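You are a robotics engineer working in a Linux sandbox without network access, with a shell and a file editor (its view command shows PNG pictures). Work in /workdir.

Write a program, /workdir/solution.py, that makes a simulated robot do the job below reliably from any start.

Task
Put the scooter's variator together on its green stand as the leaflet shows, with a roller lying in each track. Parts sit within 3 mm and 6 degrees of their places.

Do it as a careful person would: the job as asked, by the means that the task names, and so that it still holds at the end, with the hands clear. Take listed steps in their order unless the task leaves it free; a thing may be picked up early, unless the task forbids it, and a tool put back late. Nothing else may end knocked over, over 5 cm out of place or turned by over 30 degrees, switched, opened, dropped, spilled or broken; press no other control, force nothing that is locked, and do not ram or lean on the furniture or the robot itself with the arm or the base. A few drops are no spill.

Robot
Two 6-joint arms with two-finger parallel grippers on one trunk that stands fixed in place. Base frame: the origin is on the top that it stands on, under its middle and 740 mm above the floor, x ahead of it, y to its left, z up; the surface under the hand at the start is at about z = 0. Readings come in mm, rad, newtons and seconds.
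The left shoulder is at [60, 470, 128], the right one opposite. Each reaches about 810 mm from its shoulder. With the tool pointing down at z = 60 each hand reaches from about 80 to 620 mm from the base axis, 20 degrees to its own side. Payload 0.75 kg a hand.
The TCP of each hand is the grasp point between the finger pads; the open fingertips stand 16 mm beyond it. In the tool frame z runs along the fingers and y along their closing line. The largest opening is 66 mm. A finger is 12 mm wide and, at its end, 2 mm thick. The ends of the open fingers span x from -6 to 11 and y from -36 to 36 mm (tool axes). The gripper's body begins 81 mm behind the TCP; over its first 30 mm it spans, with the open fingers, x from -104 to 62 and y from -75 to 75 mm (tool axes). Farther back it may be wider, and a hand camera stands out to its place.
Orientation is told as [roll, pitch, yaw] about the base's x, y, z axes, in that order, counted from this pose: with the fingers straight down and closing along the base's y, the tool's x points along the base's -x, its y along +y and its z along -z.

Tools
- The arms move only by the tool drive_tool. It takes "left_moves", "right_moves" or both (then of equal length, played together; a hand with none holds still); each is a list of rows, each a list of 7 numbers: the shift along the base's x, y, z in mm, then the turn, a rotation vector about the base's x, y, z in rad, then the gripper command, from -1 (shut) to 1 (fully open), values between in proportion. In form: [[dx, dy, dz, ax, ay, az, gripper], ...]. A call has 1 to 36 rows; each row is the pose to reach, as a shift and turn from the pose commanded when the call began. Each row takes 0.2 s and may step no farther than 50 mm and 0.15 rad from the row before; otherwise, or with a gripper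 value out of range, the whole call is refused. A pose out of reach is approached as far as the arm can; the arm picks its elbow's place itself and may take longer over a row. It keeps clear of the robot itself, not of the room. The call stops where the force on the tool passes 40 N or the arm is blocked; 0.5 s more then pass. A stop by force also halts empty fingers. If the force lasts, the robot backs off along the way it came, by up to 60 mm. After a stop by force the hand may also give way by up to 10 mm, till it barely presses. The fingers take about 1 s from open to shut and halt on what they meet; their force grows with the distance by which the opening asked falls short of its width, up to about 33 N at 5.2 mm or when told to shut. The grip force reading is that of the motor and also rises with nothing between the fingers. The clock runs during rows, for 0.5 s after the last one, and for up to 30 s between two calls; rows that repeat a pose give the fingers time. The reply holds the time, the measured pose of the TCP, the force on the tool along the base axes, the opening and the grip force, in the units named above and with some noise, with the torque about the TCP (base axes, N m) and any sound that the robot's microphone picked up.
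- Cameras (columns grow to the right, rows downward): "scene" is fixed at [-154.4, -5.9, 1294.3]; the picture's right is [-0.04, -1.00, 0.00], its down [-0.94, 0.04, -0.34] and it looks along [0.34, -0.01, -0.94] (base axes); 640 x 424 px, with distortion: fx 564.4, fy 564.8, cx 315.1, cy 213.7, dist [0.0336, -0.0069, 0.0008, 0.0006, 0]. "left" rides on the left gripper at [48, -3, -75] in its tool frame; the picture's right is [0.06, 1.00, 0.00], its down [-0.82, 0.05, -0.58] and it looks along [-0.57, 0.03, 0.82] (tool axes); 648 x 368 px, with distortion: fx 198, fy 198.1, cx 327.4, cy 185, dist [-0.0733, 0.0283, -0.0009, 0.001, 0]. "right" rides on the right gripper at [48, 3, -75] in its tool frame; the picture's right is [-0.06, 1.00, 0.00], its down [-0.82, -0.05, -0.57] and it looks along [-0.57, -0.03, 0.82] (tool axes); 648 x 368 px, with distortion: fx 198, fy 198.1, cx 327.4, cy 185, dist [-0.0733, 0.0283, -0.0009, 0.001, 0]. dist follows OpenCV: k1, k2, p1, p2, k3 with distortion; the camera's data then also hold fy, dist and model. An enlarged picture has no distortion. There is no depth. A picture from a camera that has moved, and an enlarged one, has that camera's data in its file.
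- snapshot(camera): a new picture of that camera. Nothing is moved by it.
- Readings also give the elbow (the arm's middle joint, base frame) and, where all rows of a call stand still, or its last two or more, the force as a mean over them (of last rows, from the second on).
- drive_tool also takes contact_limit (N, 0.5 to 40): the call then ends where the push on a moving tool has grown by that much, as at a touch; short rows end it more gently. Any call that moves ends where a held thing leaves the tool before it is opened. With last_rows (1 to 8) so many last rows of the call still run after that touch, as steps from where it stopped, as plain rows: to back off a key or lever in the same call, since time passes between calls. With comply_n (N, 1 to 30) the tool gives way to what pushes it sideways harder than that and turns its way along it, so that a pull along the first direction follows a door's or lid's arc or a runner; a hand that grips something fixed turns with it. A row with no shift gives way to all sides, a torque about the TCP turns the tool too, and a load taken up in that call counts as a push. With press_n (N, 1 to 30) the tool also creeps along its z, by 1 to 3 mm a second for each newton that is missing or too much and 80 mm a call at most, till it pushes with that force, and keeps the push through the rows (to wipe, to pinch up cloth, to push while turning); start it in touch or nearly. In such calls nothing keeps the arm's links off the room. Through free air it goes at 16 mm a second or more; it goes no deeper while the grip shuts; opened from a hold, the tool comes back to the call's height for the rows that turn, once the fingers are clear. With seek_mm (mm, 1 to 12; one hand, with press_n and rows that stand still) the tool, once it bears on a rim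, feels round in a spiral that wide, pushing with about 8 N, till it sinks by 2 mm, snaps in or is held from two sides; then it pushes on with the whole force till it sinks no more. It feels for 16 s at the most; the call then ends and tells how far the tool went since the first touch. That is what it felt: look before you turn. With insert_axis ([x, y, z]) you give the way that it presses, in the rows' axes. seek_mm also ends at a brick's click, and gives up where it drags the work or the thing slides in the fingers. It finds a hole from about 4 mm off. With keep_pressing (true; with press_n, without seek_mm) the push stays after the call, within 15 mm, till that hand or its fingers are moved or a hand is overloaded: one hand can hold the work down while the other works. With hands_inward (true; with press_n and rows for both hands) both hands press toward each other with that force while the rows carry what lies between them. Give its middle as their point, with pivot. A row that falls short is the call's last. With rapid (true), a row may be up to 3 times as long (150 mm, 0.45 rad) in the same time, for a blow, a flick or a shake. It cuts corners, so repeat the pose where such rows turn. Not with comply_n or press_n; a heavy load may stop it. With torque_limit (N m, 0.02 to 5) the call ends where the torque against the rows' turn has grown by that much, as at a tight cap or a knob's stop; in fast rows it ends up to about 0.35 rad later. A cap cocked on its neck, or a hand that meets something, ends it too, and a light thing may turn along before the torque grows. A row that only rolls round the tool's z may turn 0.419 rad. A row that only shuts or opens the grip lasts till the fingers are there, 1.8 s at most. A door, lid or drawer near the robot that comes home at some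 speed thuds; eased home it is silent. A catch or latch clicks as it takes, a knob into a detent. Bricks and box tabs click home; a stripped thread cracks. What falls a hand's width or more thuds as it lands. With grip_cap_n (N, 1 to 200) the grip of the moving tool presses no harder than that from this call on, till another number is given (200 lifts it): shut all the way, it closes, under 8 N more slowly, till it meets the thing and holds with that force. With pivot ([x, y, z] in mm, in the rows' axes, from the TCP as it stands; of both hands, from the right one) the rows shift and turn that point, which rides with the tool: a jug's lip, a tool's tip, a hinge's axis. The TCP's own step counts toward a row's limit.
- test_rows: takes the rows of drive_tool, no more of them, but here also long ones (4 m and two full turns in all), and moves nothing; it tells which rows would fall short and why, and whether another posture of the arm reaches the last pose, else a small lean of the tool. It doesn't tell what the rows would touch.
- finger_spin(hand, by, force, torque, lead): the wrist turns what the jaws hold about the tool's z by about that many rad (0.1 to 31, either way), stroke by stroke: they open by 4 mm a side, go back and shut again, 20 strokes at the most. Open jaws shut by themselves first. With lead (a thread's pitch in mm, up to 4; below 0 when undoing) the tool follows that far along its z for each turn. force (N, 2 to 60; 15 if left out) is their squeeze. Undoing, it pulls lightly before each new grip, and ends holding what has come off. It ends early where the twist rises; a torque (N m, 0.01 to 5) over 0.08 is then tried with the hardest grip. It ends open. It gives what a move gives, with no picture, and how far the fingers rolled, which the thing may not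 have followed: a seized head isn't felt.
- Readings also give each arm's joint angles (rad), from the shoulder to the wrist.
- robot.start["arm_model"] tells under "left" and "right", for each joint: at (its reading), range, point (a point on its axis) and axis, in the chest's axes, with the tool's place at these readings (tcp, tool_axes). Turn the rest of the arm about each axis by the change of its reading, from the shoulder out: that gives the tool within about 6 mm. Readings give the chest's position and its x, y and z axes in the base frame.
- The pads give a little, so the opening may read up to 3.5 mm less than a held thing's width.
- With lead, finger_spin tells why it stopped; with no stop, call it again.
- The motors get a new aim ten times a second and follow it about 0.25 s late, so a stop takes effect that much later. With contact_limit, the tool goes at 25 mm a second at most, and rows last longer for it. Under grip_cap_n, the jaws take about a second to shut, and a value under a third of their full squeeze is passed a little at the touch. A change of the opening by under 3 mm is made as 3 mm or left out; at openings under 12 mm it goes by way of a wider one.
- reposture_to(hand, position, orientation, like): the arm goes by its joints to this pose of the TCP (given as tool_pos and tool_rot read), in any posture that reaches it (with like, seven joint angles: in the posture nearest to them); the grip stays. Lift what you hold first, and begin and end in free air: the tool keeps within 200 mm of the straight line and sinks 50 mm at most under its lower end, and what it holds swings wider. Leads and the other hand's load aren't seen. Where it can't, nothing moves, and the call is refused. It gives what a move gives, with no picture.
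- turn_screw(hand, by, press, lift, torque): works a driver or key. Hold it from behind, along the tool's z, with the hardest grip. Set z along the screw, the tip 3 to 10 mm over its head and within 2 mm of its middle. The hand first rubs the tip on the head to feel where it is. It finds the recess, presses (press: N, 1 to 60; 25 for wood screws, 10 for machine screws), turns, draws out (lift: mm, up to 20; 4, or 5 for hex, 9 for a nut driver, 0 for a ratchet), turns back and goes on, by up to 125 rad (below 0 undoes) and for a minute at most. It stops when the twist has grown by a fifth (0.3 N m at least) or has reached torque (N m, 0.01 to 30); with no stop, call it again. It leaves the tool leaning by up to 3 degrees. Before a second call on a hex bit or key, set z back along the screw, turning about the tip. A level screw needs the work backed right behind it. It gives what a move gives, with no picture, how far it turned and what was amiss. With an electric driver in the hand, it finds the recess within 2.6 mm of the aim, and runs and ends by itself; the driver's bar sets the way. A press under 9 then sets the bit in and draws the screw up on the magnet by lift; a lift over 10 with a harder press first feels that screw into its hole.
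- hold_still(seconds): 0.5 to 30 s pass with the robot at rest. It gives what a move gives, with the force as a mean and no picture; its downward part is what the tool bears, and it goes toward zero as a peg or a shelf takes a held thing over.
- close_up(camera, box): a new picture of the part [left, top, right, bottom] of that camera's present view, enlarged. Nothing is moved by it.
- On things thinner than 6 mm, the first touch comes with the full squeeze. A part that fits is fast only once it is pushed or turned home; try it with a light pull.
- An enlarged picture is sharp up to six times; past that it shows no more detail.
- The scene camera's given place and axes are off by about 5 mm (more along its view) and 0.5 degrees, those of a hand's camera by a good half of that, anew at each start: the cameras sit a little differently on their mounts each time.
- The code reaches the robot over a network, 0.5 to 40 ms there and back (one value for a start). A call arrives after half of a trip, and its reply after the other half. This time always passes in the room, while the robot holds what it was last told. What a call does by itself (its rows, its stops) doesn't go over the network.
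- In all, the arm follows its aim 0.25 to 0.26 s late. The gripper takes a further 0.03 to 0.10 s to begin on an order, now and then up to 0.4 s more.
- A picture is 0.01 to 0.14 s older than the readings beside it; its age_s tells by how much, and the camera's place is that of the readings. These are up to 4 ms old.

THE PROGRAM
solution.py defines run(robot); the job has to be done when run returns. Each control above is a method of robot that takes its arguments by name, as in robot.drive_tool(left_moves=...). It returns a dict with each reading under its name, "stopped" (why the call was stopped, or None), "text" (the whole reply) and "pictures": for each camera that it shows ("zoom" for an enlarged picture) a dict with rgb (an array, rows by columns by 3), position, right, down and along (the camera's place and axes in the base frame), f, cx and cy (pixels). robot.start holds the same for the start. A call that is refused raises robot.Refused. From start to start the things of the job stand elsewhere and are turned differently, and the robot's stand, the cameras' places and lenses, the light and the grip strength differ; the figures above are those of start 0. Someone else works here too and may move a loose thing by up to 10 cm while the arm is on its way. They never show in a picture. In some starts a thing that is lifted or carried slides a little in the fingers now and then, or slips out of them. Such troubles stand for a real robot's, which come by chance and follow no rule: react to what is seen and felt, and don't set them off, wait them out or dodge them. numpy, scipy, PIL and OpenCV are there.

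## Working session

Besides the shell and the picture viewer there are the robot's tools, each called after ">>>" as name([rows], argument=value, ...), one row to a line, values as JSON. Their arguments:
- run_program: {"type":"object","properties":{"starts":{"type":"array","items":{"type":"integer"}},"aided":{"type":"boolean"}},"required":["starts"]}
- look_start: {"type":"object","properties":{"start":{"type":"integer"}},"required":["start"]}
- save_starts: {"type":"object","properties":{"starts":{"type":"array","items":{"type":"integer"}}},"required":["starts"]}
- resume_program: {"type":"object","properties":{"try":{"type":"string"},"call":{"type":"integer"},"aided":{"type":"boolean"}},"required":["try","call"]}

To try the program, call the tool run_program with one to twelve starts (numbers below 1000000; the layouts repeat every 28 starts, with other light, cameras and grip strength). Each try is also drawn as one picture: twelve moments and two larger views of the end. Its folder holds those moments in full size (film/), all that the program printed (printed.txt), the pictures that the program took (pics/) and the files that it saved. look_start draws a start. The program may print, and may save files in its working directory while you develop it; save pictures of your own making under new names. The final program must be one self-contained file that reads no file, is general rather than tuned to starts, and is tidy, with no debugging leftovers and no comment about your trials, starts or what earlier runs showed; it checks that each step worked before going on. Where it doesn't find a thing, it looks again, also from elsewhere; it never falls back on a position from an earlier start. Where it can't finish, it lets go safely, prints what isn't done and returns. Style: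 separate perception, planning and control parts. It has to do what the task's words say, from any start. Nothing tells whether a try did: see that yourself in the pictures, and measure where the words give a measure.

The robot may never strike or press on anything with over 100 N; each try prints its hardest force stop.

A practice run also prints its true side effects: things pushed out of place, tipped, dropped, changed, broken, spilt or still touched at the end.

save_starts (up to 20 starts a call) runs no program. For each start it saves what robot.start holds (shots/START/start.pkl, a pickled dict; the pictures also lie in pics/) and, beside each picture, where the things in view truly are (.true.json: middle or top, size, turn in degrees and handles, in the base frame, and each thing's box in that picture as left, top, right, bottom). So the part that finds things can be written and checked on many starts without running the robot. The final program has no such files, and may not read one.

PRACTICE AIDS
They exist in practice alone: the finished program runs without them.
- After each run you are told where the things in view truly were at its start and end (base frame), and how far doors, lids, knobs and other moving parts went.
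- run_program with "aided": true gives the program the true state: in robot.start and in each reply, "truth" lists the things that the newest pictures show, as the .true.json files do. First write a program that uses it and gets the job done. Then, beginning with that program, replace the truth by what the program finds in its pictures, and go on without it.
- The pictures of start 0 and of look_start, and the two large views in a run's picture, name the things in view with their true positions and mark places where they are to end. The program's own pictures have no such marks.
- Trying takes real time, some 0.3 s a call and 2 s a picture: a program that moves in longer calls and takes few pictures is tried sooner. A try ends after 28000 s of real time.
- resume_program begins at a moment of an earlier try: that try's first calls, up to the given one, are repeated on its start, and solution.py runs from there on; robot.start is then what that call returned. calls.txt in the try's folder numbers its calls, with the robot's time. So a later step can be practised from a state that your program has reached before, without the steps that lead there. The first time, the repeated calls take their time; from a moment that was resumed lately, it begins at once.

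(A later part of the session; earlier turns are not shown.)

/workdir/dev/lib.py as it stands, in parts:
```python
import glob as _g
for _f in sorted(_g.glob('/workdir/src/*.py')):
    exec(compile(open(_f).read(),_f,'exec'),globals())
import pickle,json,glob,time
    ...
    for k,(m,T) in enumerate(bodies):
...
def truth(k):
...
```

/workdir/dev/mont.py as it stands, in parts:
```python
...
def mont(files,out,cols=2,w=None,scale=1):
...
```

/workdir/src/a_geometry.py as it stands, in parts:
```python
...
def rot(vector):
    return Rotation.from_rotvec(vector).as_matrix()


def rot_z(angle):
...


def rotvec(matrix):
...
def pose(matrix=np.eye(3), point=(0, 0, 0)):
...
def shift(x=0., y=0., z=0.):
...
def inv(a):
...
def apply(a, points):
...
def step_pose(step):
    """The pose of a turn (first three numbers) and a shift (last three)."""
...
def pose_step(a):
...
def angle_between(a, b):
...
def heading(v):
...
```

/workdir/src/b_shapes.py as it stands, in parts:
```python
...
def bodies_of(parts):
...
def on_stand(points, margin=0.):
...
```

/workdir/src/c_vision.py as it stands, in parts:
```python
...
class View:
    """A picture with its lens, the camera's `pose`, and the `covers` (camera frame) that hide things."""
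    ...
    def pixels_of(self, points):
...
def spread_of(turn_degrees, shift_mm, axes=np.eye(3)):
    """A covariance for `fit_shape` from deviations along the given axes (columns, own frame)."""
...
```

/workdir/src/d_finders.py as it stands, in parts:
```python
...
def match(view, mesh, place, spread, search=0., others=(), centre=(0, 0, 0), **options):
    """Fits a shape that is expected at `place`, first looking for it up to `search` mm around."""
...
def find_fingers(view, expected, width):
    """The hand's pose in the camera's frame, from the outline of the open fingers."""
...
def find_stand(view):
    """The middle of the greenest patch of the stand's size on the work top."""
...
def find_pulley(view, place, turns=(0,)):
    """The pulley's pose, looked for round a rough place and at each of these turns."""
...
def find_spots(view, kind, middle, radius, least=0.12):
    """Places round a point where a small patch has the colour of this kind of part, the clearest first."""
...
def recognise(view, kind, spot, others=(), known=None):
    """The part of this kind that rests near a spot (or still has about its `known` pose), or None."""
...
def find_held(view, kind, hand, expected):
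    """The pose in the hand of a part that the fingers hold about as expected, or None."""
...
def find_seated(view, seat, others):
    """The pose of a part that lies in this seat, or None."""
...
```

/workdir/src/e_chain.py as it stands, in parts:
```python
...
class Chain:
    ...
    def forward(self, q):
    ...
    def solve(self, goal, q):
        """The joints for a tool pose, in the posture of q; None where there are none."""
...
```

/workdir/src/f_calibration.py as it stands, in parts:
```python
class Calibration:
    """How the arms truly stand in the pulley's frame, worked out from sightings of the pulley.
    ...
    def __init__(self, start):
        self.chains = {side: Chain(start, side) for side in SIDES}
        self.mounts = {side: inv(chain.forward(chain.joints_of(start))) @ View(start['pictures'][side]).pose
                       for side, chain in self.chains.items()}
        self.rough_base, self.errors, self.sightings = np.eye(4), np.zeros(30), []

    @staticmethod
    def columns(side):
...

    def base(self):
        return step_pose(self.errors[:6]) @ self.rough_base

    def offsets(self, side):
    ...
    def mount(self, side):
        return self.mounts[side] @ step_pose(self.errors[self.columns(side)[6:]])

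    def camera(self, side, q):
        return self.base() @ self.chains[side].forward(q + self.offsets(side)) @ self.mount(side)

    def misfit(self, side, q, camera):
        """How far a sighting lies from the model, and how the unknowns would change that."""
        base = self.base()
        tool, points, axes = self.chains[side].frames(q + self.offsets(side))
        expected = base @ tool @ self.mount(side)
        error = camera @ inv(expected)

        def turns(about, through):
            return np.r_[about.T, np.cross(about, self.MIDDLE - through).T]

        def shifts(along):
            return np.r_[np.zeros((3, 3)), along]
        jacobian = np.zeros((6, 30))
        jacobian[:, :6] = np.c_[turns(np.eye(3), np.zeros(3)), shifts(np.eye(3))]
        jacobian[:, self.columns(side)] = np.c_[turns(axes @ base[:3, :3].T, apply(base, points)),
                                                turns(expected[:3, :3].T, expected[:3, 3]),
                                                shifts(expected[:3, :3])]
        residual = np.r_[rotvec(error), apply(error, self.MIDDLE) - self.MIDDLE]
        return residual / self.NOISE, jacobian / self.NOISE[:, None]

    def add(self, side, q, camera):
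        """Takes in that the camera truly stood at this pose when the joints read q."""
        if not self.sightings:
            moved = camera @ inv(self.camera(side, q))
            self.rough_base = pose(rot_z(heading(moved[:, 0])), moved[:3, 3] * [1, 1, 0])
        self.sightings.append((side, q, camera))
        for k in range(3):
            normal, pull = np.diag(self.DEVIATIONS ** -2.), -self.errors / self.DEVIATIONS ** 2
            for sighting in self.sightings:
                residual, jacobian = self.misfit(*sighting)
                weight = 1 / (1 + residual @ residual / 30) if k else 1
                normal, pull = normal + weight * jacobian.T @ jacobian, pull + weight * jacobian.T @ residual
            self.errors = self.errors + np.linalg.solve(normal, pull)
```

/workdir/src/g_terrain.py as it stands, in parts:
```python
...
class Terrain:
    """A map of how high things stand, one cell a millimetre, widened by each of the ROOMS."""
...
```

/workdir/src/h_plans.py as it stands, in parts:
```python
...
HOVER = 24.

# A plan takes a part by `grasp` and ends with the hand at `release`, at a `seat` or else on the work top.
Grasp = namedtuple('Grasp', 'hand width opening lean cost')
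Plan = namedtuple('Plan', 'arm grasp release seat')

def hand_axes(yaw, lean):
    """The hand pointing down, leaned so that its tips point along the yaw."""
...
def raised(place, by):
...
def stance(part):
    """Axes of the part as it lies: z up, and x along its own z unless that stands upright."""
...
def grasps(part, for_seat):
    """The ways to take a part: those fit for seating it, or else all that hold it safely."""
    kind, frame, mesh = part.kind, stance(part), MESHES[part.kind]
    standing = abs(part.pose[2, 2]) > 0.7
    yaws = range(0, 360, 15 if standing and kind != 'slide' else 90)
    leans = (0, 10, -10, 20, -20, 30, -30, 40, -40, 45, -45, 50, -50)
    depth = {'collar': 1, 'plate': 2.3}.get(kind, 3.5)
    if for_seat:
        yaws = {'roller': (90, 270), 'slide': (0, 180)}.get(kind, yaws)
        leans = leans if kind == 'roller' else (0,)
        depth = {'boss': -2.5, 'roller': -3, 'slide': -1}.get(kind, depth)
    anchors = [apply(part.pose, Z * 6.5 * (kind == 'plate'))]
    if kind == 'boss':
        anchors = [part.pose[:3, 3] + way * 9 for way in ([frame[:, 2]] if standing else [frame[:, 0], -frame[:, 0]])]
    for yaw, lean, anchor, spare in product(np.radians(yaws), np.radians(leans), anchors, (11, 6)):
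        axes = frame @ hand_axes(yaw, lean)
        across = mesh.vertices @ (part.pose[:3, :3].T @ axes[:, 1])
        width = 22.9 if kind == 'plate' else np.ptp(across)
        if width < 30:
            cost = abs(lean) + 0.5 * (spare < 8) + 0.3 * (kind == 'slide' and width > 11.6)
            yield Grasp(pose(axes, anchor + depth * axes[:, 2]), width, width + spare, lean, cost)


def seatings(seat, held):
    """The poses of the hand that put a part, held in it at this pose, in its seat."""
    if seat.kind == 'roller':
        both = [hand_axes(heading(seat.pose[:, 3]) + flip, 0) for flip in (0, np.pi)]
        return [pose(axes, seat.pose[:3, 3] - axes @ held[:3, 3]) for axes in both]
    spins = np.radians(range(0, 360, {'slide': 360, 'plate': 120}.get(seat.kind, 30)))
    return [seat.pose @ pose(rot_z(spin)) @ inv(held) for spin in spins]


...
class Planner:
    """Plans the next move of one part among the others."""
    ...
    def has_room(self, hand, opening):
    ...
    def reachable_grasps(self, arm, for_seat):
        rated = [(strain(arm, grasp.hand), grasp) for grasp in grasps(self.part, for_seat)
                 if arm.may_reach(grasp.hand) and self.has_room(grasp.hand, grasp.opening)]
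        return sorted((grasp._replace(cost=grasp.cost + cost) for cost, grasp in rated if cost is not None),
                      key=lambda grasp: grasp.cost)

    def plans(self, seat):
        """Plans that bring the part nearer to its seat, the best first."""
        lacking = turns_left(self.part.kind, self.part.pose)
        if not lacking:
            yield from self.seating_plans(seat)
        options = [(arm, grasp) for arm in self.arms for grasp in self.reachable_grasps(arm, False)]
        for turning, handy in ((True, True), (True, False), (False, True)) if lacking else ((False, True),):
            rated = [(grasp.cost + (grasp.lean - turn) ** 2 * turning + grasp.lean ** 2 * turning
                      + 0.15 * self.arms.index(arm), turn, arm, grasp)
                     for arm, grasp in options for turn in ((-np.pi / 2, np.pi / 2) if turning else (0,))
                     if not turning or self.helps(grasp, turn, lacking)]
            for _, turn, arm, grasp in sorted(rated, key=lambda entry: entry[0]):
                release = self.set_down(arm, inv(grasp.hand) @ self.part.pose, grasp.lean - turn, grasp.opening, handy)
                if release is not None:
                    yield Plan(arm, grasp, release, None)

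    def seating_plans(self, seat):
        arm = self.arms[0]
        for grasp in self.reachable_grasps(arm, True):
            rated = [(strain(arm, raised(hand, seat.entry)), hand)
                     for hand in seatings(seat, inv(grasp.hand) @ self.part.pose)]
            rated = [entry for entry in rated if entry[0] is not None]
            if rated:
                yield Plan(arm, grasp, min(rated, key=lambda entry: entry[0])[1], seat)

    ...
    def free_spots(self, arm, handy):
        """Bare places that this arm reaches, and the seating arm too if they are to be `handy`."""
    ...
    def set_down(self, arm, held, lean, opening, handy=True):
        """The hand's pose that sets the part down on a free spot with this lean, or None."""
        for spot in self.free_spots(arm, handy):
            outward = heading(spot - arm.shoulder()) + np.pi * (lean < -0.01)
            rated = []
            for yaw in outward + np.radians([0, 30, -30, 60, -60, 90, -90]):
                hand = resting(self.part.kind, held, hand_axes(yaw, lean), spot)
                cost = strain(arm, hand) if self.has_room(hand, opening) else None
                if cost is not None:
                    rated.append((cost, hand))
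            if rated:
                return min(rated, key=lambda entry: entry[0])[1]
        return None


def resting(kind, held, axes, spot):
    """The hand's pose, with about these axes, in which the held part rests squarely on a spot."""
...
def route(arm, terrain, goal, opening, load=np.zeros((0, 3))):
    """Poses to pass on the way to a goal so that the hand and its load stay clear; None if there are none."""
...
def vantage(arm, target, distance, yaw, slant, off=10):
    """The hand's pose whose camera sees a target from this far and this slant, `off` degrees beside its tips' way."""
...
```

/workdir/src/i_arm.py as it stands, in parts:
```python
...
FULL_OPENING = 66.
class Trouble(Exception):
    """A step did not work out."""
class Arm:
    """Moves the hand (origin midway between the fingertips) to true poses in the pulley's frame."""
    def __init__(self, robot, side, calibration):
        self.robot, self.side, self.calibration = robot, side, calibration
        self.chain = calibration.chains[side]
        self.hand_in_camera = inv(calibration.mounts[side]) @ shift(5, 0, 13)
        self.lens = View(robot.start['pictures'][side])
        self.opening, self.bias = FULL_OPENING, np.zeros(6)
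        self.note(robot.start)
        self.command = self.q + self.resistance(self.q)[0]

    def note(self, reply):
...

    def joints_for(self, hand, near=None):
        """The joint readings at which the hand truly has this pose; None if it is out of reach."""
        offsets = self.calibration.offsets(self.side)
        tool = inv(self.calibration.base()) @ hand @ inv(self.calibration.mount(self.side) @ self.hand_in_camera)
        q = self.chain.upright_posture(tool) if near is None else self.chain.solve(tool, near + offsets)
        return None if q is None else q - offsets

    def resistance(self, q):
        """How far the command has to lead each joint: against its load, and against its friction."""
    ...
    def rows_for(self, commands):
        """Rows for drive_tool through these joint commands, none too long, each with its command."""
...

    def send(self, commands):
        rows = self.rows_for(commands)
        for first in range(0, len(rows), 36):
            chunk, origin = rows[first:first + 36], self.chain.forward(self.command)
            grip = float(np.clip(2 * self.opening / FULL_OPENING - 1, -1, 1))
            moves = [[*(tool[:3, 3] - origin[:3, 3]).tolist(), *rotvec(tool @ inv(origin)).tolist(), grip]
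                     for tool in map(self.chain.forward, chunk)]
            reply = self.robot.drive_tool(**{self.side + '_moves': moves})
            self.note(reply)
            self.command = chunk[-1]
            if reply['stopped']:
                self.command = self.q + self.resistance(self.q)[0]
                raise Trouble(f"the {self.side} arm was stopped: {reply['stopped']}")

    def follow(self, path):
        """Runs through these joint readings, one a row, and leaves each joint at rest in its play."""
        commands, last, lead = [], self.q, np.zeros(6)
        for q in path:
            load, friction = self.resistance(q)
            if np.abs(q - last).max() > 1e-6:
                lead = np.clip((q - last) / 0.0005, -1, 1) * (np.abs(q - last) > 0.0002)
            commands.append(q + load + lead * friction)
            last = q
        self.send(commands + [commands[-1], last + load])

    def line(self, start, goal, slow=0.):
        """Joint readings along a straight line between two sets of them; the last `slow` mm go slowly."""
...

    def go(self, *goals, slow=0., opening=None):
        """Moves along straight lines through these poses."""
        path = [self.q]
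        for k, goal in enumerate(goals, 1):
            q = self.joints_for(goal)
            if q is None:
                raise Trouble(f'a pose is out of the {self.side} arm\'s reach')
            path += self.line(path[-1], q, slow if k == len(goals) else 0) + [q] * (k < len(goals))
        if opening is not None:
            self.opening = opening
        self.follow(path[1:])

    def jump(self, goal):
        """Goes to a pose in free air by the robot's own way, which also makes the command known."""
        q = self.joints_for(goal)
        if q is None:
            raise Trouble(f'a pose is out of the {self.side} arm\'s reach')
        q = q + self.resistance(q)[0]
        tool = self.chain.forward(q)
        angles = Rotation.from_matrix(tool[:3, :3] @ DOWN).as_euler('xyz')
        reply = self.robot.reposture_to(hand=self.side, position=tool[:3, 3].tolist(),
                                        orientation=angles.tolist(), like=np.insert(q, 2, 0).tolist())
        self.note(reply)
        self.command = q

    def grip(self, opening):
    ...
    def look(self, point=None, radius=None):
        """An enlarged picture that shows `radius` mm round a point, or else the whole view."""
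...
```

```bash
cd /workdir; python - <<'E'
s=open('src/a_geometry.py').read()
s=s.replace("return Rotation.from_rotvec(vector).as_matrix()","return cv2.Rodrigues(np.array(vector, float))[0]")
open('src/a_geometry.py','w').write(s)

s=open('src/f_calibration.py').read()
s=s.replace("""        self.mounts = {side: inv""","""        self.told_mounts = {side: inv""").replace("""                       for side, chain in self.chains.items()}
        self.rough_base, self.errors, self.sightings = np.eye(4), np.zeros(30), []
""","""                            for side, chain in self.chains.items()}
        self.rough_base, self.sightings = np.eye(4), []
        self.adopt(np.zeros(30))
""")
i=s.index("    def base(self)"); j=s.index("    def misfit")
s=s[:i]+'''    def adopt(self, errors):
        self.errors, self.base = errors, step_pose(errors[:6]) @ self.rough_base
        self.offsets = {side: errors[self.columns(side)[:6]] for side in SIDES}
        self.mounts = {side: self.told_mounts[side] @ step_pose(errors[self.columns(side)[6:]]) for side in SIDES}

    def camera(self, side, q):
        return self.base @ self.chains[side].forward(q + self.offsets[side]) @ self.mounts[side]

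'''+s[j:]
s=s.replace("base = self.base()","base = self.base").replace("self.offsets(side)","self.offsets[side]").replace("self.mount(side)","self.mounts[side]")
s=s.replace("moved[:3, 3] * [1, 1, 0])\n","moved[:3, 3] * [1, 1, 0])\n            self.adopt(self.errors)\n")
s=s.replace("self.errors = self.errors + np.linalg.solve(normal, pull)","self.adopt(self.errors + np.linalg.solve(normal, pull))")
open('src/f_calibration.py','w').write(s)

s=open('src/h_plans.py').read()
s=s.replace("if arm.may_reach(grasp.hand) and self.has_room","if self.has_room")
s=s.replace("""# A plan takes a part by `grasp` and ends with the hand at `release`, at a `seat` or else on the work top.""","""# A plan takes a part by `grasp` and ends with the hand at `release`: over a free `spot`, or else at the seat.""")
s=s.replace("'arm grasp release seat'","'arm grasp release spot'")
s=s.replace("""                release = self.set_down(arm, inv(grasp.hand) @ self.part.pose, grasp.lean - turn, grasp.opening, handy)
                if release is not None:
                    yield Plan(arm, grasp, release, None)""","""                end = self.set_down(arm, inv(grasp.hand) @ self.part.pose, grasp.lean - turn, grasp.opening, handy)
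                if end:
                    yield Plan(arm, grasp, *end)""")
s=s.replace("yield Plan(arm, grasp, min(rated, key=lambda entry: entry[0])[1], seat)","yield Plan(arm, grasp, min(rated, key=lambda entry: entry[0])[1], None)")
s=s.replace("""The hand's pose that sets the part down on a free spot with this lean, or None.""","""The hand's pose that sets the part down with this lean and the free spot for it, or None.""")
s=s.replace("""                return min(rated, key=lambda entry: entry[0])[1]
        return None""","""                return min(rated, key=lambda entry: entry[0])[1], spot
        return None""")
open('src/h_plans.py','w').write(s)

s=open('src/i_arm.py').read()
s=s.replace("self.calibration.offsets(self.side)","self.calibration.offsets[self.side]").replace("self.calibration.base()","self.calibration.base").replace("self.calibration.mount(self.side)","self.calibration.mounts[self.side]")
s=s.replace('''    def joints_for(self''','''    def shoulder(self):
        return apply(self.calibration.base, self.chain.points[1])

    def hub(self):
        """A point in free air from which the hand gets everywhere."""
        return apply(self.calibration.base, [260, np.sign(self.chain.points[1, 1]) * 130, 150])

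    def rest(self):
        """Where the hand waits, out of the other's way."""
        return self.calibration.base @ pose(DOWN, [290, np.sign(self.chain.points[1, 1]) * 400, 220])

    def joints_for(self''')
i=s.index("    def send(self"); j=s.index("    def follow")
s=s[:i]+'''    def moves_to(self, commands):
        origin, grip = self.chain.forward(self.command), float(np.clip(2 * self.opening / FULL_OPENING - 1, -1, 1))
        return {self.side + '_moves': [[*(tool[:3, 3] - origin[:3, 3]).tolist(), *rotvec(tool @ inv(origin)).tolist(), grip]
                                       for tool in map(self.chain.forward, commands)]}

    def send(self, commands):
        rows = self.rows_for(commands)
        for first in range(0, len(rows), 36):
            reply = self.robot.drive_tool(**self.moves_to(rows[first:first + 36]))
            self.note(reply)
            self.command = rows[first:first + 36][-1]
            if reply['stopped']:
                self.command, self.in_step = self.q + self.resistance(self.q)[0], False
                raise Trouble(f"the {self.side} arm was stopped: {reply['stopped']}")

'''+s[j:]
s=s.replace("self.opening, self.bias = FULL_OPENING, np.zeros(6)","self.opening, self.bias, self.in_step = FULL_OPENING, np.zeros(6), False")
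i=s.index("    def go(self"); j=s.index("    def jump")
s=s[:i]+'''    def path_through(self, goals, slow=0.):
        path = [self.q]
        for k, goal in enumerate(goals, 1):
            q = self.joints_for(goal)
            if q is None:
                raise Trouble(f"a pose is out of the {self.side} arm's reach")
            path += self.line(path[-1], q, slow if k == len(goals) else 0) + [q] * (k < len(goals))
        return path[1:]

    def accepts(self, *goals):
        """Whether the robot will let the hand pass through these poses."""
        path = self.path_through(goals)[::-1]
        reply = self.robot.test_rows(**self.moves_to(path[::len(path) // 36 + 1][::-1]))
        return not any('fall short' in key for key in reply)

    def go(self, *goals, slow=0.):
        """Moves along straight lines through these poses."""
        self.follow(self.path_through(goals, slow))
        if np.linalg.norm(self.hand()[:3, 3] - goals[-1][:3, 3]) > 20:
            self.in_step = False
            raise Trouble(f'the {self.side} hand did not get where it should')

    def come_down(self, *goals):
        """Ends a way with a slow descent in free air, and learns from it how far the joints sag."""
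        above, aim = raised(goals[-1], 12), self.joints_for(goals[-1])
        self.go(*goals[:-1], above, goals[-1], slow=13)
        moved = np.abs(aim - self.joints_for(above)) > 0.006
        self.bias = np.clip(self.bias + 0.7 * (aim - self.q) * moved, -0.02, 0.02)

    def align(self, goal, point, tolerance):
        """Brings a point that rides with the hand plumb over its place, last by the wrist, which sticks least."""
        def miss(q):
            hand = self.hand(q)
            return np.r_[(apply(goal, point) - apply(hand, point))[:2], 30 * rotvec(goal @ inv(hand))[2]]
        for _ in range(5):
            tilt, error = angle_between(self.hand()[:3, 2], goal[:3, 2]), miss(self.q)
            if np.linalg.norm(error[:2]) > 2.5 or tilt > 0.025:
                self.come_down(goal)
            elif np.linalg.norm(error) > tolerance:
                slopes = np.array([(error - miss(self.q + 1e-4 * e)) / 1e-4 for e in np.eye(6)[3:]])
                q = self.q + np.r_[0, 0, 0, np.linalg.solve(slopes @ slopes.T + 20 * np.eye(3), slopes @ error)]
                (load, friction), way = self.resistance(q), np.sign(q - self.q)
                self.send([q + load - way * (friction + 0.012)] * 2 + [q + load + way * friction] * 4 + [q + load])
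                self.bias[3:] += 0.5 * np.clip(q - self.q, -0.004, 0.004)[3:]
            else:
                return

    def lower(self, goal, point=(0, 0, 0)):
        """Takes a point that rides with the hand slowly to its place, without turning; tells how high it stayed."""
        self.go(shift(*(apply(goal, point) - apply(self.hand(), point))) @ self.hand(), slow=100)
        return (apply(self.hand(), point) - apply(goal, point))[2]

    def lift(self, by):
        self.go(raised(self.hand(), by), slow=0.)

'''+s[j:]
s=s.replace("        self.command = q\n","        self.command, self.in_step = q, True\n").replace("""f'a pose is out of the {self.side} arm\\'s reach'""",'''f"a pose is out of the {self.side} arm's reach"''')
open('src/i_arm.py','w').write(s)
E
cat > src/j_job.py <<'E'
# ----------------------------------------------------------------------------------------------
# Control: the job, step by step
# ----------------------------------------------------------------------------------------------

# Looks at the pulley: distance, yaw, slant.
SIGHTS = {'right': ((220, 70, 30), (200, 150, 10), (200, -60, 10)), 'left': ((330, -70, 40), (360, -92, 52))}
# Looks over the work top: arm, target in the robot's frame, distance, yaw, slant.
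OUTLOOKS = ([(0, (280, y, 0), 340, 90, slant) for y, slant in ((-30, 15), (-200, 5), (-370, 0))]
            + [(1, (280, y, 0), 340, -90, slant) for y, slant in ((130, 5), (290, 0))])
FURTHER_OUTLOOKS = [(int(y > 0), (x, y, 0), 280, yaw, slant) for y in (-320, -180, -40, 100, 240, 380)
                    for x, yaw, slant in ((430, 0, 25), (130, -110 * np.sign(y), 20))]
# The fingertips stay above these heights in the pulley, clear of its bush and stops.
LOWEST_TIPS = {'boss': 55.7, 'roller': 59., 'slide': 59., 'plate': 66., 'collar': 74.}


class Job:
    def __init__(self, robot):
        self.robot, self.calibration = robot, Calibration(robot.start)
        self.arms = [Arm(robot, side, self.calibration) for side in SIDES]
        self.loose, self.seated, self.letdowns = [], {}, []
        self.busy, self.held, self.workplace = None, None, None

    # ---- Getting about

    def parts(self):
        return self.loose + list(self.seated.values())

    def terrain(self):
        return Terrain(self.calibration.base, self.parts(), self.workplace)

    def way(self, arm, goal, opening):
        load = np.zeros((0, 3)) if self.held is None else apply(self.held.pose, MESHES[self.held.kind].vertices[::3])
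        way = route(arm, self.terrain(), goal, max(opening, arm.width), load)
        if way is None:
            raise Trouble(f'there is no free way for the {arm.side} hand')
        return way

    def use(self, arm):
        """Gets the other arm out of the way."""
        if self.busy not in (None, arm):
            self.busy.go(*self.way(self.busy, self.busy.rest(), self.busy.opening))
        self.busy = arm

    def travel(self, arm, goal):
        self.use(arm)
        arm.go(*self.way(arm, goal, arm.opening))

    # ---- Looking

    def get_bearings(self):
        """Finds the fingers and the pulley, and from those how the arms truly stand."""
        right, left = self.arms
        left.jump(left.rest())
        for target in ([300, -130, 0], [260, -20, 0], [340, -230, 0], [280, 80, 0]):
            right.jump(vantage(right, target, 360, 0, 5))
            stand = find_stand(right.look())
            view = right.look(stand + 40 * Z, 100)
            if self.take_sighting(right, view, find_pulley(view, pose(point=stand), np.radians(np.arange(0, 360, 10)))):
                break
        else:
            raise Trouble('the pulley was not found')
        self.busy = right
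        for arm in self.arms:
            for sight in SIGHTS[arm.side]:
                goal = vantage(arm, 50 * Z, *sight)
                if arm.joints_for(goal) is not None:
                    self.travel(arm, goal)
                    view = arm.look(45 * Z, 70)
                    self.take_sighting(arm, view, find_pulley(view, np.eye(4)))
                    self.measure_fingers(arm)
            self.survey([outlook for outlook in OUTLOOKS if self.arms[outlook[0]] is arm])

    def take_sighting(self, arm, view, fit):
        good = fit.score > 0.45 and fit.count > 150
        if good:
            self.calibration.add(arm.side, arm.q, inv(fit.pose) @ view.pose)
        return good

    @staticmethod
    def measure_fingers(arm):
        if arm.finger_score < 0.9:
            fit = find_fingers(arm.look(arm.hand()[:3, 3], 33), arm.hand_in_camera, arm.width)
            if fit.score > arm.finger_score:
                arm.hand_in_camera, arm.finger_score = fit.pose, fit.score

    def missing(self):
        return [kind for kind, count in NEEDED.items() if sum(part.kind == kind for part in self.parts()) < count]

    def survey(self, outlooks):
        """Looks for missing parts from one outlook after the other until none is missing."""
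        for index, target, distance, yaw, slant in outlooks:
            arm, target = self.arms[index], apply(self.calibration.base, target)
            goal = vantage(arm, target, distance, yaw, slant, 7)
            if self.missing() and arm.joints_for(goal) is not None:
                arm.opening = FULL_OPENING
                try:
                    self.travel(arm, goal)
                except Trouble:
                    self.recover()
                else:
                    self.scan(arm, target, 0.46 * distance)

    def is_news(self, point):
        """Whether a part could lie here that is not known yet."""
        x, y, _ = apply(inv(self.calibration.base), point)
        return (point[0] < 215 and x > -20 and abs(y) < 480 and np.hypot(x, y) > 50
                and not (on_stand(point) and not self.letdowns)
                and sum(np.linalg.norm((point - other)[:2]) < 15 for other in self.letdowns) < 3
                and not any(np.linalg.norm((point - part.pose[:3, 3])[:2]) < RADII[part.kind] + 6 for part in self.parts()))

    def scan(self, arm, target, radius):
        """Takes a closer look at each spot that may be a missing part."""
        wide = arm.look(target, radius)
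        for kind in NEEDED:
            spots = [spot for spot in find_spots(wide, kind, target, 280) if self.is_news(spot)]
            for spot in spots[:NEEDED[kind] + 3]:
                kinds = [k for k in dict.fromkeys((kind, 'boss')) if k in self.missing()]
                if kinds and self.is_news(spot):
                    view = arm.look(spot, RADII[kind] + 30)
                    part = next(filter(None, (recognise(view, k, spot, bodies_of(self.parts())) for k in kinds)), None)
                    if part and self.is_news(part.pose[:3, 3]):
                        self.loose.append(part)

    def search(self, near=None):
        """Looks for what is missing, first round the place where it was last."""
        outlooks = OUTLOOKS + FURTHER_OUTLOOKS
        if near is not None:
            target = apply(inv(self.calibration.base), near) * [1, 1, 0]
            index = int(target[1] > 0)
            yaw = np.degrees(heading(target - self.arms[index].chain.points[1]))
            outlooks = [(index, target, 290, yaw + turn, 20) for turn in (0, 60)] + outlooks
        self.survey(outlooks)

    def check_seat(self, arm, index):
        """Looks whether a seat is properly filled, and notes it."""
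        seat = SEATS[index]
        self.seated.pop(index, None)
        view = arm.look(seat.pose[:3, 3], RADII[seat.kind] + 10)
        place = find_seated(view, seat, bodies_of(self.parts()))
        if place is not None:
            self.seated[index] = Part(seat.kind, seat.pose)
        return place is not None

    # ---- Handling

    def forget(self, part):
        self.loose = [other for other in self.loose if other is not part]

    def choose_plan(self, part, seat):
        """The best plan that the robot accepts, and the way to its start."""
        planner = Planner(self.arms, self.calibration.base, part, [other for other in self.parts() if other is not part])
        for _, plan in zip(range(25), planner.plans(seat)):
            try:
                way = self.way(plan.arm, raised(plan.grasp.hand, HOVER + 12), plan.grasp.opening)
            except Trouble:
                continue
            if plan.arm.accepts(*way, plan.grasp.hand):
                return plan, way
        raise Trouble(f'there is no way to take a {part.kind}')

    def reach_for(self, part, seat):
        """Brings a hand over a part and looks at it from there; gives the part as seen and the plan for it."""
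        looker = None
        for _ in range(5):
            self.workplace = part.pose[:3, 3]
            plan, way = self.choose_plan(part, seat)
            arm, hover = plan.arm, raised(plan.grasp.hand, HOVER)
            offset = pose_step(inv(arm.hand()) @ hover)
            if arm is looker and np.linalg.norm(offset[:3]) < 0.3 and np.linalg.norm(offset[3:]) < 12:
                return part, plan
            self.use(arm)
            arm.opening = plan.grasp.opening + 8
            arm.come_down(*way[:-1], hover)
            self.forget(part)
            view, looker = arm.look(part.pose[:3, 3], RADII[part.kind] + 12), arm
            seen = recognise(view, part.kind, part.pose[:3, 3], bodies_of(self.parts()), part.pose)
            if seen is None:
                self.letdowns.append(part.pose[:3, 3])
                raise Trouble(f'a {part.kind} is not where it was')
            part = seen
            self.loose.append(part)
        raise Trouble(f'a {part.kind} looks different each time')

    def pick(self, arm, part, grasp):
        arm.opening = grasp.opening
        arm.align(raised(grasp.hand, HOVER), np.zeros(3), 1.)
        if arm.lower(grasp.hand) > 3.5:
            raise Trouble(f'the fingers do not get round a {part.kind}')
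        arm.grip(0)
        if not -4.5 < arm.width - grasp.width < 2.5:
            arm.grip(grasp.opening)
            raise Trouble(f'the fingers missed a {part.kind}')
        self.forget(part)
        self.held, self.grasp = Part(part.kind, inv(grasp.hand) @ part.pose), grasp
        arm.lift(HOVER + 10)

    def look_at_held(self, arm):
        kind, place = self.held
        view = arm.look(apply(arm.hand(), place[:3, 3]), RADII[kind] + 6)
        place = find_held(view, kind, arm.hand(), place) if arm.width > 5 else None
        if place is None:
            raise Trouble(f'a {kind} is not in the hand as it should be')
        self.held = Part(kind, place)

    def let_go(self, arm, spare):
        part, self.held = Part(self.held.kind, arm.hand() @ self.held.pose), None
        arm.grip(self.grasp.width + spare)
        return part

    def put_down(self, arm, release, spot):
        hover = raised(release, 10)
        arm.come_down(*self.way(arm, raised(hover, 12), arm.width)[:-1], hover)
        self.look_at_held(arm)
        arm.lower(raised(resting(*self.held, arm.hand()[:3, :3], spot), -0.5))
        self.loose.append(self.let_go(arm, 7))
        arm.lift(HOVER + 15)

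    def insert(self, arm, release, index):
        seat = SEATS[index]
        hover = raised(release, seat.entry + 7)
        arm.come_down(*self.way(arm, raised(hover, 12), arm.width)[:-1], hover)
        for _ in range(4):
            self.look_at_held(arm)
            view = arm.look(60 * Z, 55)
            others = bodies_of([*self.seated.values(), Part(seat.kind, arm.hand() @ self.held.pose)])[1:]
            self.take_sighting(arm, view, match(view, PULLEY, np.eye(4), spread_of(1, 2), 0, others))
            release = min(seatings(seat, self.held.pose), key=lambda hand: np.linalg.norm(rotvec(inv(hand) @ hover)))
            nose = apply(self.held.pose, -19 * Z * (seat.kind == 'boss'))
            arm.align(raised(release, seat.entry + 4), nose, 0.45)
            end = max(LOWEST_TIPS[seat.kind] - release[2, 3], -0.5)
            if arm.lower(raised(release, max(seat.entry - 6, end)), nose) < 2.2:
                if seat.entry - 6 <= end or arm.lower(raised(release, end), nose) < 2.2:
                    break
            arm.go(hover, slow=100)
        else:
            raise Trouble(f'the {seat.kind} does not go in')
        self.let_go(arm, 4)
        arm.go(raised(arm.hand(), 16), raised(arm.hand(), 40))
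        if not self.check_seat(arm, index):
            raise Trouble(f'the {seat.kind} is not seen in its seat')

    def recover(self):
        """Gets the busy hand empty and into free air."""
        arm = self.busy
        if self.held is not None and arm.width < 5:
            self.held = None
            self.letdowns.append(arm.hand()[:3, 3])
        arm.lift(30)
        if not arm.in_step:
            arm.jump(arm.hand())
        if self.held is not None:
            planner = Planner(self.arms, self.calibration.base, Part(self.held.kind, arm.hand() @ self.held.pose), self.parts())
            release, spot = planner.set_down(arm, self.held.pose, self.grasp.lean, self.grasp.opening)
            arm.come_down(*self.way(arm, raised(release, 22), arm.width)[:-1], raised(release, 10))
            arm.lower(release)
            self.loose.append(self.let_go(arm, 7))
            arm.lift(HOVER + 15)

    def fill(self, index):
        seat, setbacks = SEATS[index], 0
        for _ in range(14):
            if index in self.seated:
                return
            if self.missing():
                self.search(self.workplace)
            candidates = [part for part in self.loose if part.kind == seat.kind]
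            if not candidates:
                raise Trouble(f'no {seat.kind} was found')
            part = min(candidates, key=lambda part: np.linalg.norm((part.pose[:3, 3] - self.arms[0].shoulder())[:2]))
            try:
                part, plan = self.reach_for(part, seat)
                self.pick(plan.arm, part, plan.grasp)
                if plan.spot is None:
                    self.insert(plan.arm, plan.release, index)
                else:
                    self.put_down(plan.arm, plan.release, plan.spot)
            except Trouble as trouble:
                print('Setback:', trouble)
                setbacks += 1
                self.recover()
                if setbacks > 4:
                    raise
        raise Trouble(f'the {seat.kind} could not be seated')


def run(robot):
    job = Job(robot)
    try:
        job.get_bearings()
        for index in range(len(SEATS)):
            job.fill(index)
    except Trouble as trouble:
        print('Not done:', trouble)
    job.use(None)
E
sed -i 's/self.opening, self.bias, self.in_step = FULL_OPENING, np.zeros(6), False/self.opening, self.bias, self.in_step, self.finger_score = FULL_OPENING, np.zeros(6), False, 0.5/' src/i_arm.py
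cd dev; cat > t_plan.py <<'E'
from lib import *
import sys
KN={'pulley boss':'boss','roller weight':'roller','slide piece':'slide','thrust collar':'collar','ramp plate':'plate'}
def parts_of(k):
    tr=truth(k); C=np.array([x for x in tr if x['name']=='variator pulley'][0]['centre'])*[1,1,0]; out=[]
    for x in tr:
        if x['name'] not in KN: continue
        kind=KN[x['name']]; c=np.array(x['centre'],float)-C; yaw=np.radians(x['yaw']); h=x['foot_top_z']
        if kind=='roller': R=np.eye(3) if h[1]-h[0]<15 else rot_z(yaw+np.pi/2)@ON_SIDE
        elif kind=='plate': R=np.eye(3); c[2]=17
        elif x['tilt']>45: R=rot_z(np.random.rand()*6.28 if kind=='slide' else 0)@ON_SIDE
        else: R=rot_z(yaw)
        out.append(Part(kind,pose(R,c)))
    return C,out
class Fake:
    def __init__(s,k): s.start=pickle.load(open(f'/workdir/shots/{k}/start.pkl','rb'))
if __name__=='__main__':
  for k in map(int,sys.argv[1:]):
    C,parts=parts_of(k); job=Job(Fake(k)); cal=job.calibration; cal.rough_base=shift(*-C); cal.adopt(cal.errors); job.loose=parts
    for a in job.arms: a.q=a.joints_for(a.rest()); a.width=20
    s=f'{k}:'; t=time.time()
    for idx,seat in enumerate(SEATS):
        for n in range(5):
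            c=[p for p in job.loose if p.kind==seat.kind]
            if not c: s+=' NONE'; break
            part=min(c,key=lambda p: np.linalg.norm((p.pose[:3,3]-job.arms[0].shoulder())[:2])); job.workplace=part.pose[:3,3]
            pl=Planner(job.arms,cal.base,part,[p for p in job.parts() if p is not part]); plan=next(pl.plans(seat),None)
            if plan is None: s+=f' FAIL({part.kind}{(part.pose[:3,3]+C).round()})'; job.forget(part); break
            a=plan.arm; g=plan.grasp
            for b in job.arms:
                if b is not a: b.q=b.joints_for(b.rest())
            try:
                w=job.way(a,raised(g.hand,HOVER+12),g.opening); job.forget(part); a.q=a.joints_for(raised(g.hand,HOVER+10))
                job.held=Part(part.kind,inv(g.hand)@part.pose)
                w2=job.way(a,raised(plan.release,seat.entry+19 if plan.spot is None else 22),g.width)
            except Trouble as e: s+=f' NOWAY({part.kind},{job.held is None})'; job.forget(part); w=w2=[]
            a.q=a.joints_for(raised(plan.release,39)); held=inv(g.hand)@part.pose; job.held=None
            s+=f" {part.kind[0] if plan.spot is None else a.side[0].upper()}{'%+.0f'%np.degrees(g.lean) if g.lean else ''}{'n'*int(g.opening-g.width<8)}{'*'*(len(w)>3)}{'^'*(len(w2)>3)}"
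            if plan.spot is None: job.seated[idx]=Part(seat.kind,seat.pose); break
            job.loose.append(Part(part.kind,plan.release@held))
    print(s,'| %.0fs'%(time.time()-t),flush=True)
E
export OMP_NUM_THREADS=1; (python t_plan.py $(seq 0 2 27) > /tmp/p0.txt 2>&1 &  python t_plan.py $(seq 1 2 27) > /tmp/p1.txt 2>&1; wait); cat /tmp/p0.txt /tmp/p1.txt | sort -n
```

```text
0: b r r r r+20 L r r+45 R+10 s L+20 s L+20 s p R+10 c | 11s
1: b r-20 r r r r-20 r+40 s R+30 s R+40n s p R+10 c | 9s
2: b r r+30 r-30 r+20 r+40 r+40 s L s L+10 s p R+10 c | 10s
3: b r r r r r+10 r+10 s L-10 s L s p c | 9s
4: b r r r r r-40n r+30 s L s L s p c | 9s
5: b r r r r L R R R R R R R R R s R+10 s L s p c | 21s
6: b r r r+40 r+30 r+40 FAIL(roller[263. 241.   9.]) R+30 s L s FAIL(slide[467. 238.   8.]) p c | 8s
7: b r r R R R R R R R R R R R R R R R R R R R R R+10 R+10 R+10 R+10 R+10 R+10 R+10 R+10 R+10 R+10 R+10 R+10 R+10 R+10 R+10 p c | 36s
8: b r r-30 r r+20 r+30 L r s L s L+20 s p c | 9s
9: b r r r+20 r+30 L-10 r L r L s L+20 s L s p c | 10s
10: b R R R R R R R R R R R R R R R R R R R R R R R R R R R R R R L+10 s L s FAIL(slide[443. 209.  17.]) p c | 40s
11: b r r r r+20 r+10 R+10 r s L+20 s L s p c | 9s
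12: b r-20 R R R R R R R R R R R R R R R R R R R R R R R R R s L s L s p c | 37s
13: b r R R R R R R R R R R R R R R R R R R R R R R R R R s L+10 s L s p c | 37s
14: b r r r r+10 r+30 r+40n R+10 s FAIL(slide[484. 124.   6.]) L s p c | 8s
15: b r r r r+10 r+20 r+20 s L s FAIL(slide[509. 183.   8.]) p c | 8s
16: b r r r R-10 r r+10 L r R+20 s L s L s p c | 11s
17: b r r r r r+20 FAIL(roller[325. 139.   9.]) s L s L s p c | 9s
18: b r r r r r-10 L-20n r R-10 R R R R R R R R R R R R R R p c | 15s
19: b r r r+10 r+20 L r L r s L s L s p c | 11s
20: R+20 b r r+20 L-30 r r+10 L r L-20n r s L s L+30 s p c | 14s
21: R R R R R r r R R R R R R R R R R R R R R R R R R R R s L s FAIL(slide[488. 190.   8.]) p c | 33s
22: R-40 R R R R r r r r r+10 r+20 s L s L s p c | 22s
23: R-40 b r r r+20 r L R R R R R R R R R s L s FAIL(slide[467. 207.  17.]) p R+10 c | 23s
24: b r r r r r+10 r+20 s FAIL(slide[518.  80.   8.]) L+20 s p c | 8s
25: b r+20 r r+40 r-10 r+40 L r R+10 s L s L s p c | 12s
26: b r R R R R R R R R R R R R R R R R R R R R R R R R R s L s FAIL(slide[473. 159.  17.]) p c | 37s
27: R-40 R R R R r r R-30 r r L R R R R R R R R R R+20 s FAIL(slide[450. 134.   6.]) L s p c | 34s
```

```bash
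cd /workdir; python - <<'E'
s=open('src/h_plans.py').read()
old=s[s.index("    depth = {'collar': 1, 'plate': 2.3}"):s.index("def seatings")]
new='''    depths = {'collar': (1,), 'plate': (2.3,), 'slide': (1.5, -1.5)}.get(kind, (3.5, 1))
    if for_seat:
        yaws = {'roller': (90, 270), 'slide': (0, 180)}.get(kind, yaws)
        leans = leans if kind == 'roller' else (0,)
        depths = {'boss': (-2.5,), 'roller': (-3,), 'slide': (-1,)}.get(kind, depths)
    anchors = [apply(part.pose, Z * 6.5 * (kind == 'plate'))]
    if kind == 'boss':
        anchors = [part.pose[:3, 3] + way * 9 for way in ([frame[:, 2]] if standing else [frame[:, 0], -frame[:, 0]])]
    for yaw, lean in product(np.radians(yaws), np.radians(leans)):
        axes = frame @ hand_axes(yaw, lean)
        width = 22.9 if kind == 'plate' else np.ptp(mesh.vertices @ (part.pose[:3, :3].T @ axes[:, 1]))
        safe_depths = depths if kind == 'slide' or abs(lean) > 0.5 else depths[:1]
        for anchor, depth, spare in product(anchors if width < 30 else [], safe_depths, (11, 6)):
            cost = abs(lean) + 0.5 * (spare < 8) + 0.3 * (kind == 'slide' and width > 11.6) + 0.2 * depths.index(depth)
            yield Grasp(pose(axes, anchor + depth * axes[:, 2]), width, width + spare, lean, cost)


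'''
s=s.replace(old,new)
s=s.replace('''    spins = np.radians(range(0, 360, {'slide': 360''','''    if held[2, 2] > 0:
        held = held @ pose(rot(X * np.pi))
    spins = np.radians(range(0, 360, {'slide': 360''')
open('src/h_plans.py','w').write(s)
s=open('src/j_job.py').read()
s=s.replace("nose = apply(self.held.pose, -19 * Z * (seat.kind == 'boss'))","nose = self.held.pose[:3, 3] + 19 * Z * (seat.kind == 'boss')")
open('src/j_job.py','w').write(s)
E
cd dev; cat > t_dbg.py <<'E'
from t_plan import *
def dbg(k,pos):
    C,parts=parts_of(k); job=Job(Fake(k)); cal=job.calibration; cal.rough_base=shift(*-C); cal.adopt(cal.errors); job.loose=parts
    for a in job.arms: a.q=a.joints_for(a.rest()); a.width=20
    part=min(parts,key=lambda p:np.linalg.norm((p.pose[:3,3]+C)[:2]-pos))
    pl=Planner(job.arms,cal.base,part,[p for p in parts if p is not part])
    print(k,part.kind,part.pose[:3,3],'along',stance(part)[:,0])
    G=list(grasps(part,False)); print(' grasps',len(G),'room',sum(pl.has_room(g.hand,g.opening) for g in G))
    for a in job.arms:
        R=pl.reachable_grasps(a,False); print(' ',a.side,len(R),sorted(set(round(np.degrees(g.lean)) for g in R)),'spots',len(pl.free_spots(a,True)), [ (s+C).round()[:2].tolist() for s in pl.free_spots(a,True)[:3]])
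    p=next(pl.plans(SEATS[[s.kind for s in SEATS].index(part.kind)]),None); print('  plan',p and (p.arm.side,p.grasp.lean,p.spot))
for k,p in ((6,(263,241)),(6,(467,238)),(17,(325,139)),(24,(518,80)),(14,(484,124)),(21,(173,-40)),(7,(186,-102)),(15,(509,183))): dbg(k,p)
E
OMP_NUM_THREADS=1 python t_dbg.py
```

```text
6 roller [-62. 321.   9.] along [0.21 0.98 0.  ]
 grasps 168 room 0
  right 0 [] spots 60 [[322.0, -198.0], [334.0, -198.0], [310.0, -198.0]]
  left 0 [] spots 60 [[226.0, -6.0], [226.0, 6.0], [166.0, -18.0]]
  plan None
6 slide [142. 318.   8.] along [ 0.36 -0.93  0.  ]
 grasps 208 room 0
  right 0 [] spots 60 [[322.0, -198.0], [334.0, -198.0], [310.0, -198.0]]
  left 0 [] spots 60 [[226.0, -6.0], [226.0, 6.0], [166.0, -18.0]]
  plan None
17 roller [  0. 319.   9.] along [ 0.05 -1.    0.  ]
 grasps 168 room 0
  right 0 [] spots 60 [[322.0, -306.0], [334.0, -306.0], [310.0, -306.0]]
  left 0 [] spots 59 [[154.0, 18.0], [166.0, 18.0], [154.0, 30.0]]
  plan None
24 slide [193. 260.   8.] along [-0.77  0.64  0.  ]
 grasps 208 room 0
  right 0 [] spots 60 [[322.0, -306.0], [334.0, -306.0], [310.0, -306.0]]
  left 0 [] spots 60 [[226.0, -18.0], [238.0, -18.0], [250.0, -18.0]]
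  plan None
14 slide [159. 254.   6.] along [-0.62  0.78  0.  ]
 grasps 208 room 0
  right 0 [] spots 60 [[262.0, -258.0], [250.0, -258.0], [322.0, -246.0]]
  left 0 [] spots 60 [[154.0, -18.0], [154.0, -6.0], [166.0, -18.0]]
  plan None
21 boss [-152.   90.   10.] along [1. 0. 0.]
 grasps 168 room 54
  right 54 [-20, -10, 0, 10, 20, 30, 40, 45] spots 60 [[262.0, -258.0], [250.0, -258.0], [406.0, -258.0]]
  left 50 [-20, -10, 0, 10, 20, 30, 40, 45] spots 43 [[166.0, -42.0], [130.0, -18.0], [130.0, -6.0]]
  plan ('right', np.float64(0.6981317007977318), array([ -63. , -128. ,    9.2]))
7 roller [-139.   78.    7.] along [1. 0. 0.]
 grasps 1008 room 323
  right 314 [-40, -30, -20, -10, 0, 10, 20, 30, 40, 45, 50] spots 60 [[298.0, -306.0], [286.0, -306.0], [274.0, -306.0]]
  left 77 [-30, -20, -10, 10, 20, 30, 40, 50] spots 60 [[154.0, -18.0], [154.0, -6.0], [166.0, -18.0]]
  plan ('right', np.float64(-0.6981317007977318), array([ -51. , -126. ,    9.2]))
15 slide [184. 313.   8.] along [0.78 0.63 0.  ]
 grasps 208 room 0
  right 0 [] spots 60 [[358.0, -258.0], [370.0, -258.0], [382.0, -258.0]]
  left 0 [] spots 60 [[154.0, -18.0], [154.0, -6.0], [166.0, -18.0]]
  plan None
```

```bash
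cd /workdir/dev; cat > t_leaf.py <<'E'
from lib import *
ims=[]
for k,i in ((27,3),(18,0),(0,3),(14,3),(21,3),(10,3)):
    d=pickle.load(open(f'../runs/012_start{k}/log.pkl','rb'))
    lf=[x for x in truth(k) if x['name']=='leaflet']
    if not lf: continue
    lf=lf[0]; print(k,lf,np.array(lf['centre'])-d['C'])
for k in (0,2,13,26):
    s=pickle.load(open(f'../shots/{k}/start.pkl','rb')); v=View(s['pictures']['scene']); lf=[x for x in truth(k) if x['name']=='leaflet'][0]
    T=pose(rot_z(np.radians(lf['yaw']+90)),np.array(lf['centre'])*[1,1,0])
    im=cv2.resize(v.rgb[...,::-1],None,fx=1.3,fy=1.3)
    P=np.array([[-105,210,0],[-105,-210,0],[30,-210,266],[30,210,266]])
    cv2.polylines(im,[np.round(v.pixels_of(apply(T,P))*1.3).astype(np.int32)],True,(0,0,255)); ims.append(im[:300])
mont(ims,'/tmp/a.png',2)
E
python t_leaf.py
```

```text
27 {'name': 'leaflet', 'centre': [558.0, -91.0, 133.0], 'size': [420.0, 193.0, 265.0], 'yaw': -87.0, 'tilt': 0, 'foot_top_z': [0.0, 265.0], 'box': [85, 167, 315, 419]} [283. -11. 133.]
18 {'name': 'leaflet', 'centre': [611.0, -193.0, 133.0], 'size': [420.0, 193.0, 265.0], 'yaw': -92.0, 'tilt': 0, 'foot_top_z': [0.0, 265.0], 'box': [53, 195, 259, 447]} [286. -13. 133.]
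0 {'name': 'leaflet', 'centre': [619.0, -114.0, 133.0], 'size': [420.0, 193.0, 265.0], 'yaw': -92.0, 'tilt': 0, 'foot_top_z': [0.0, 265.0], 'box': [-2, 195, 285, 395]} [294. -34. 133.]
14 {'name': 'leaflet', 'centre': [613.0, -152.0, 133.0], 'size': [420.0, 193.0, 265.0], 'yaw': -87.0, 'tilt': 0, 'foot_top_z': [0.0, 265.0], 'box': [99, 187, 283, 371]} [288. -22. 133.]
21 {'name': 'leaflet', 'centre': [611.0, -164.0, 133.0], 'size': [420.0, 193.0, 265.0], 'yaw': -95.0, 'tilt': 0, 'foot_top_z': [0.0, 265.0], 'box': [-962, 73, 196, 551]} [286. -34. 133.]
```

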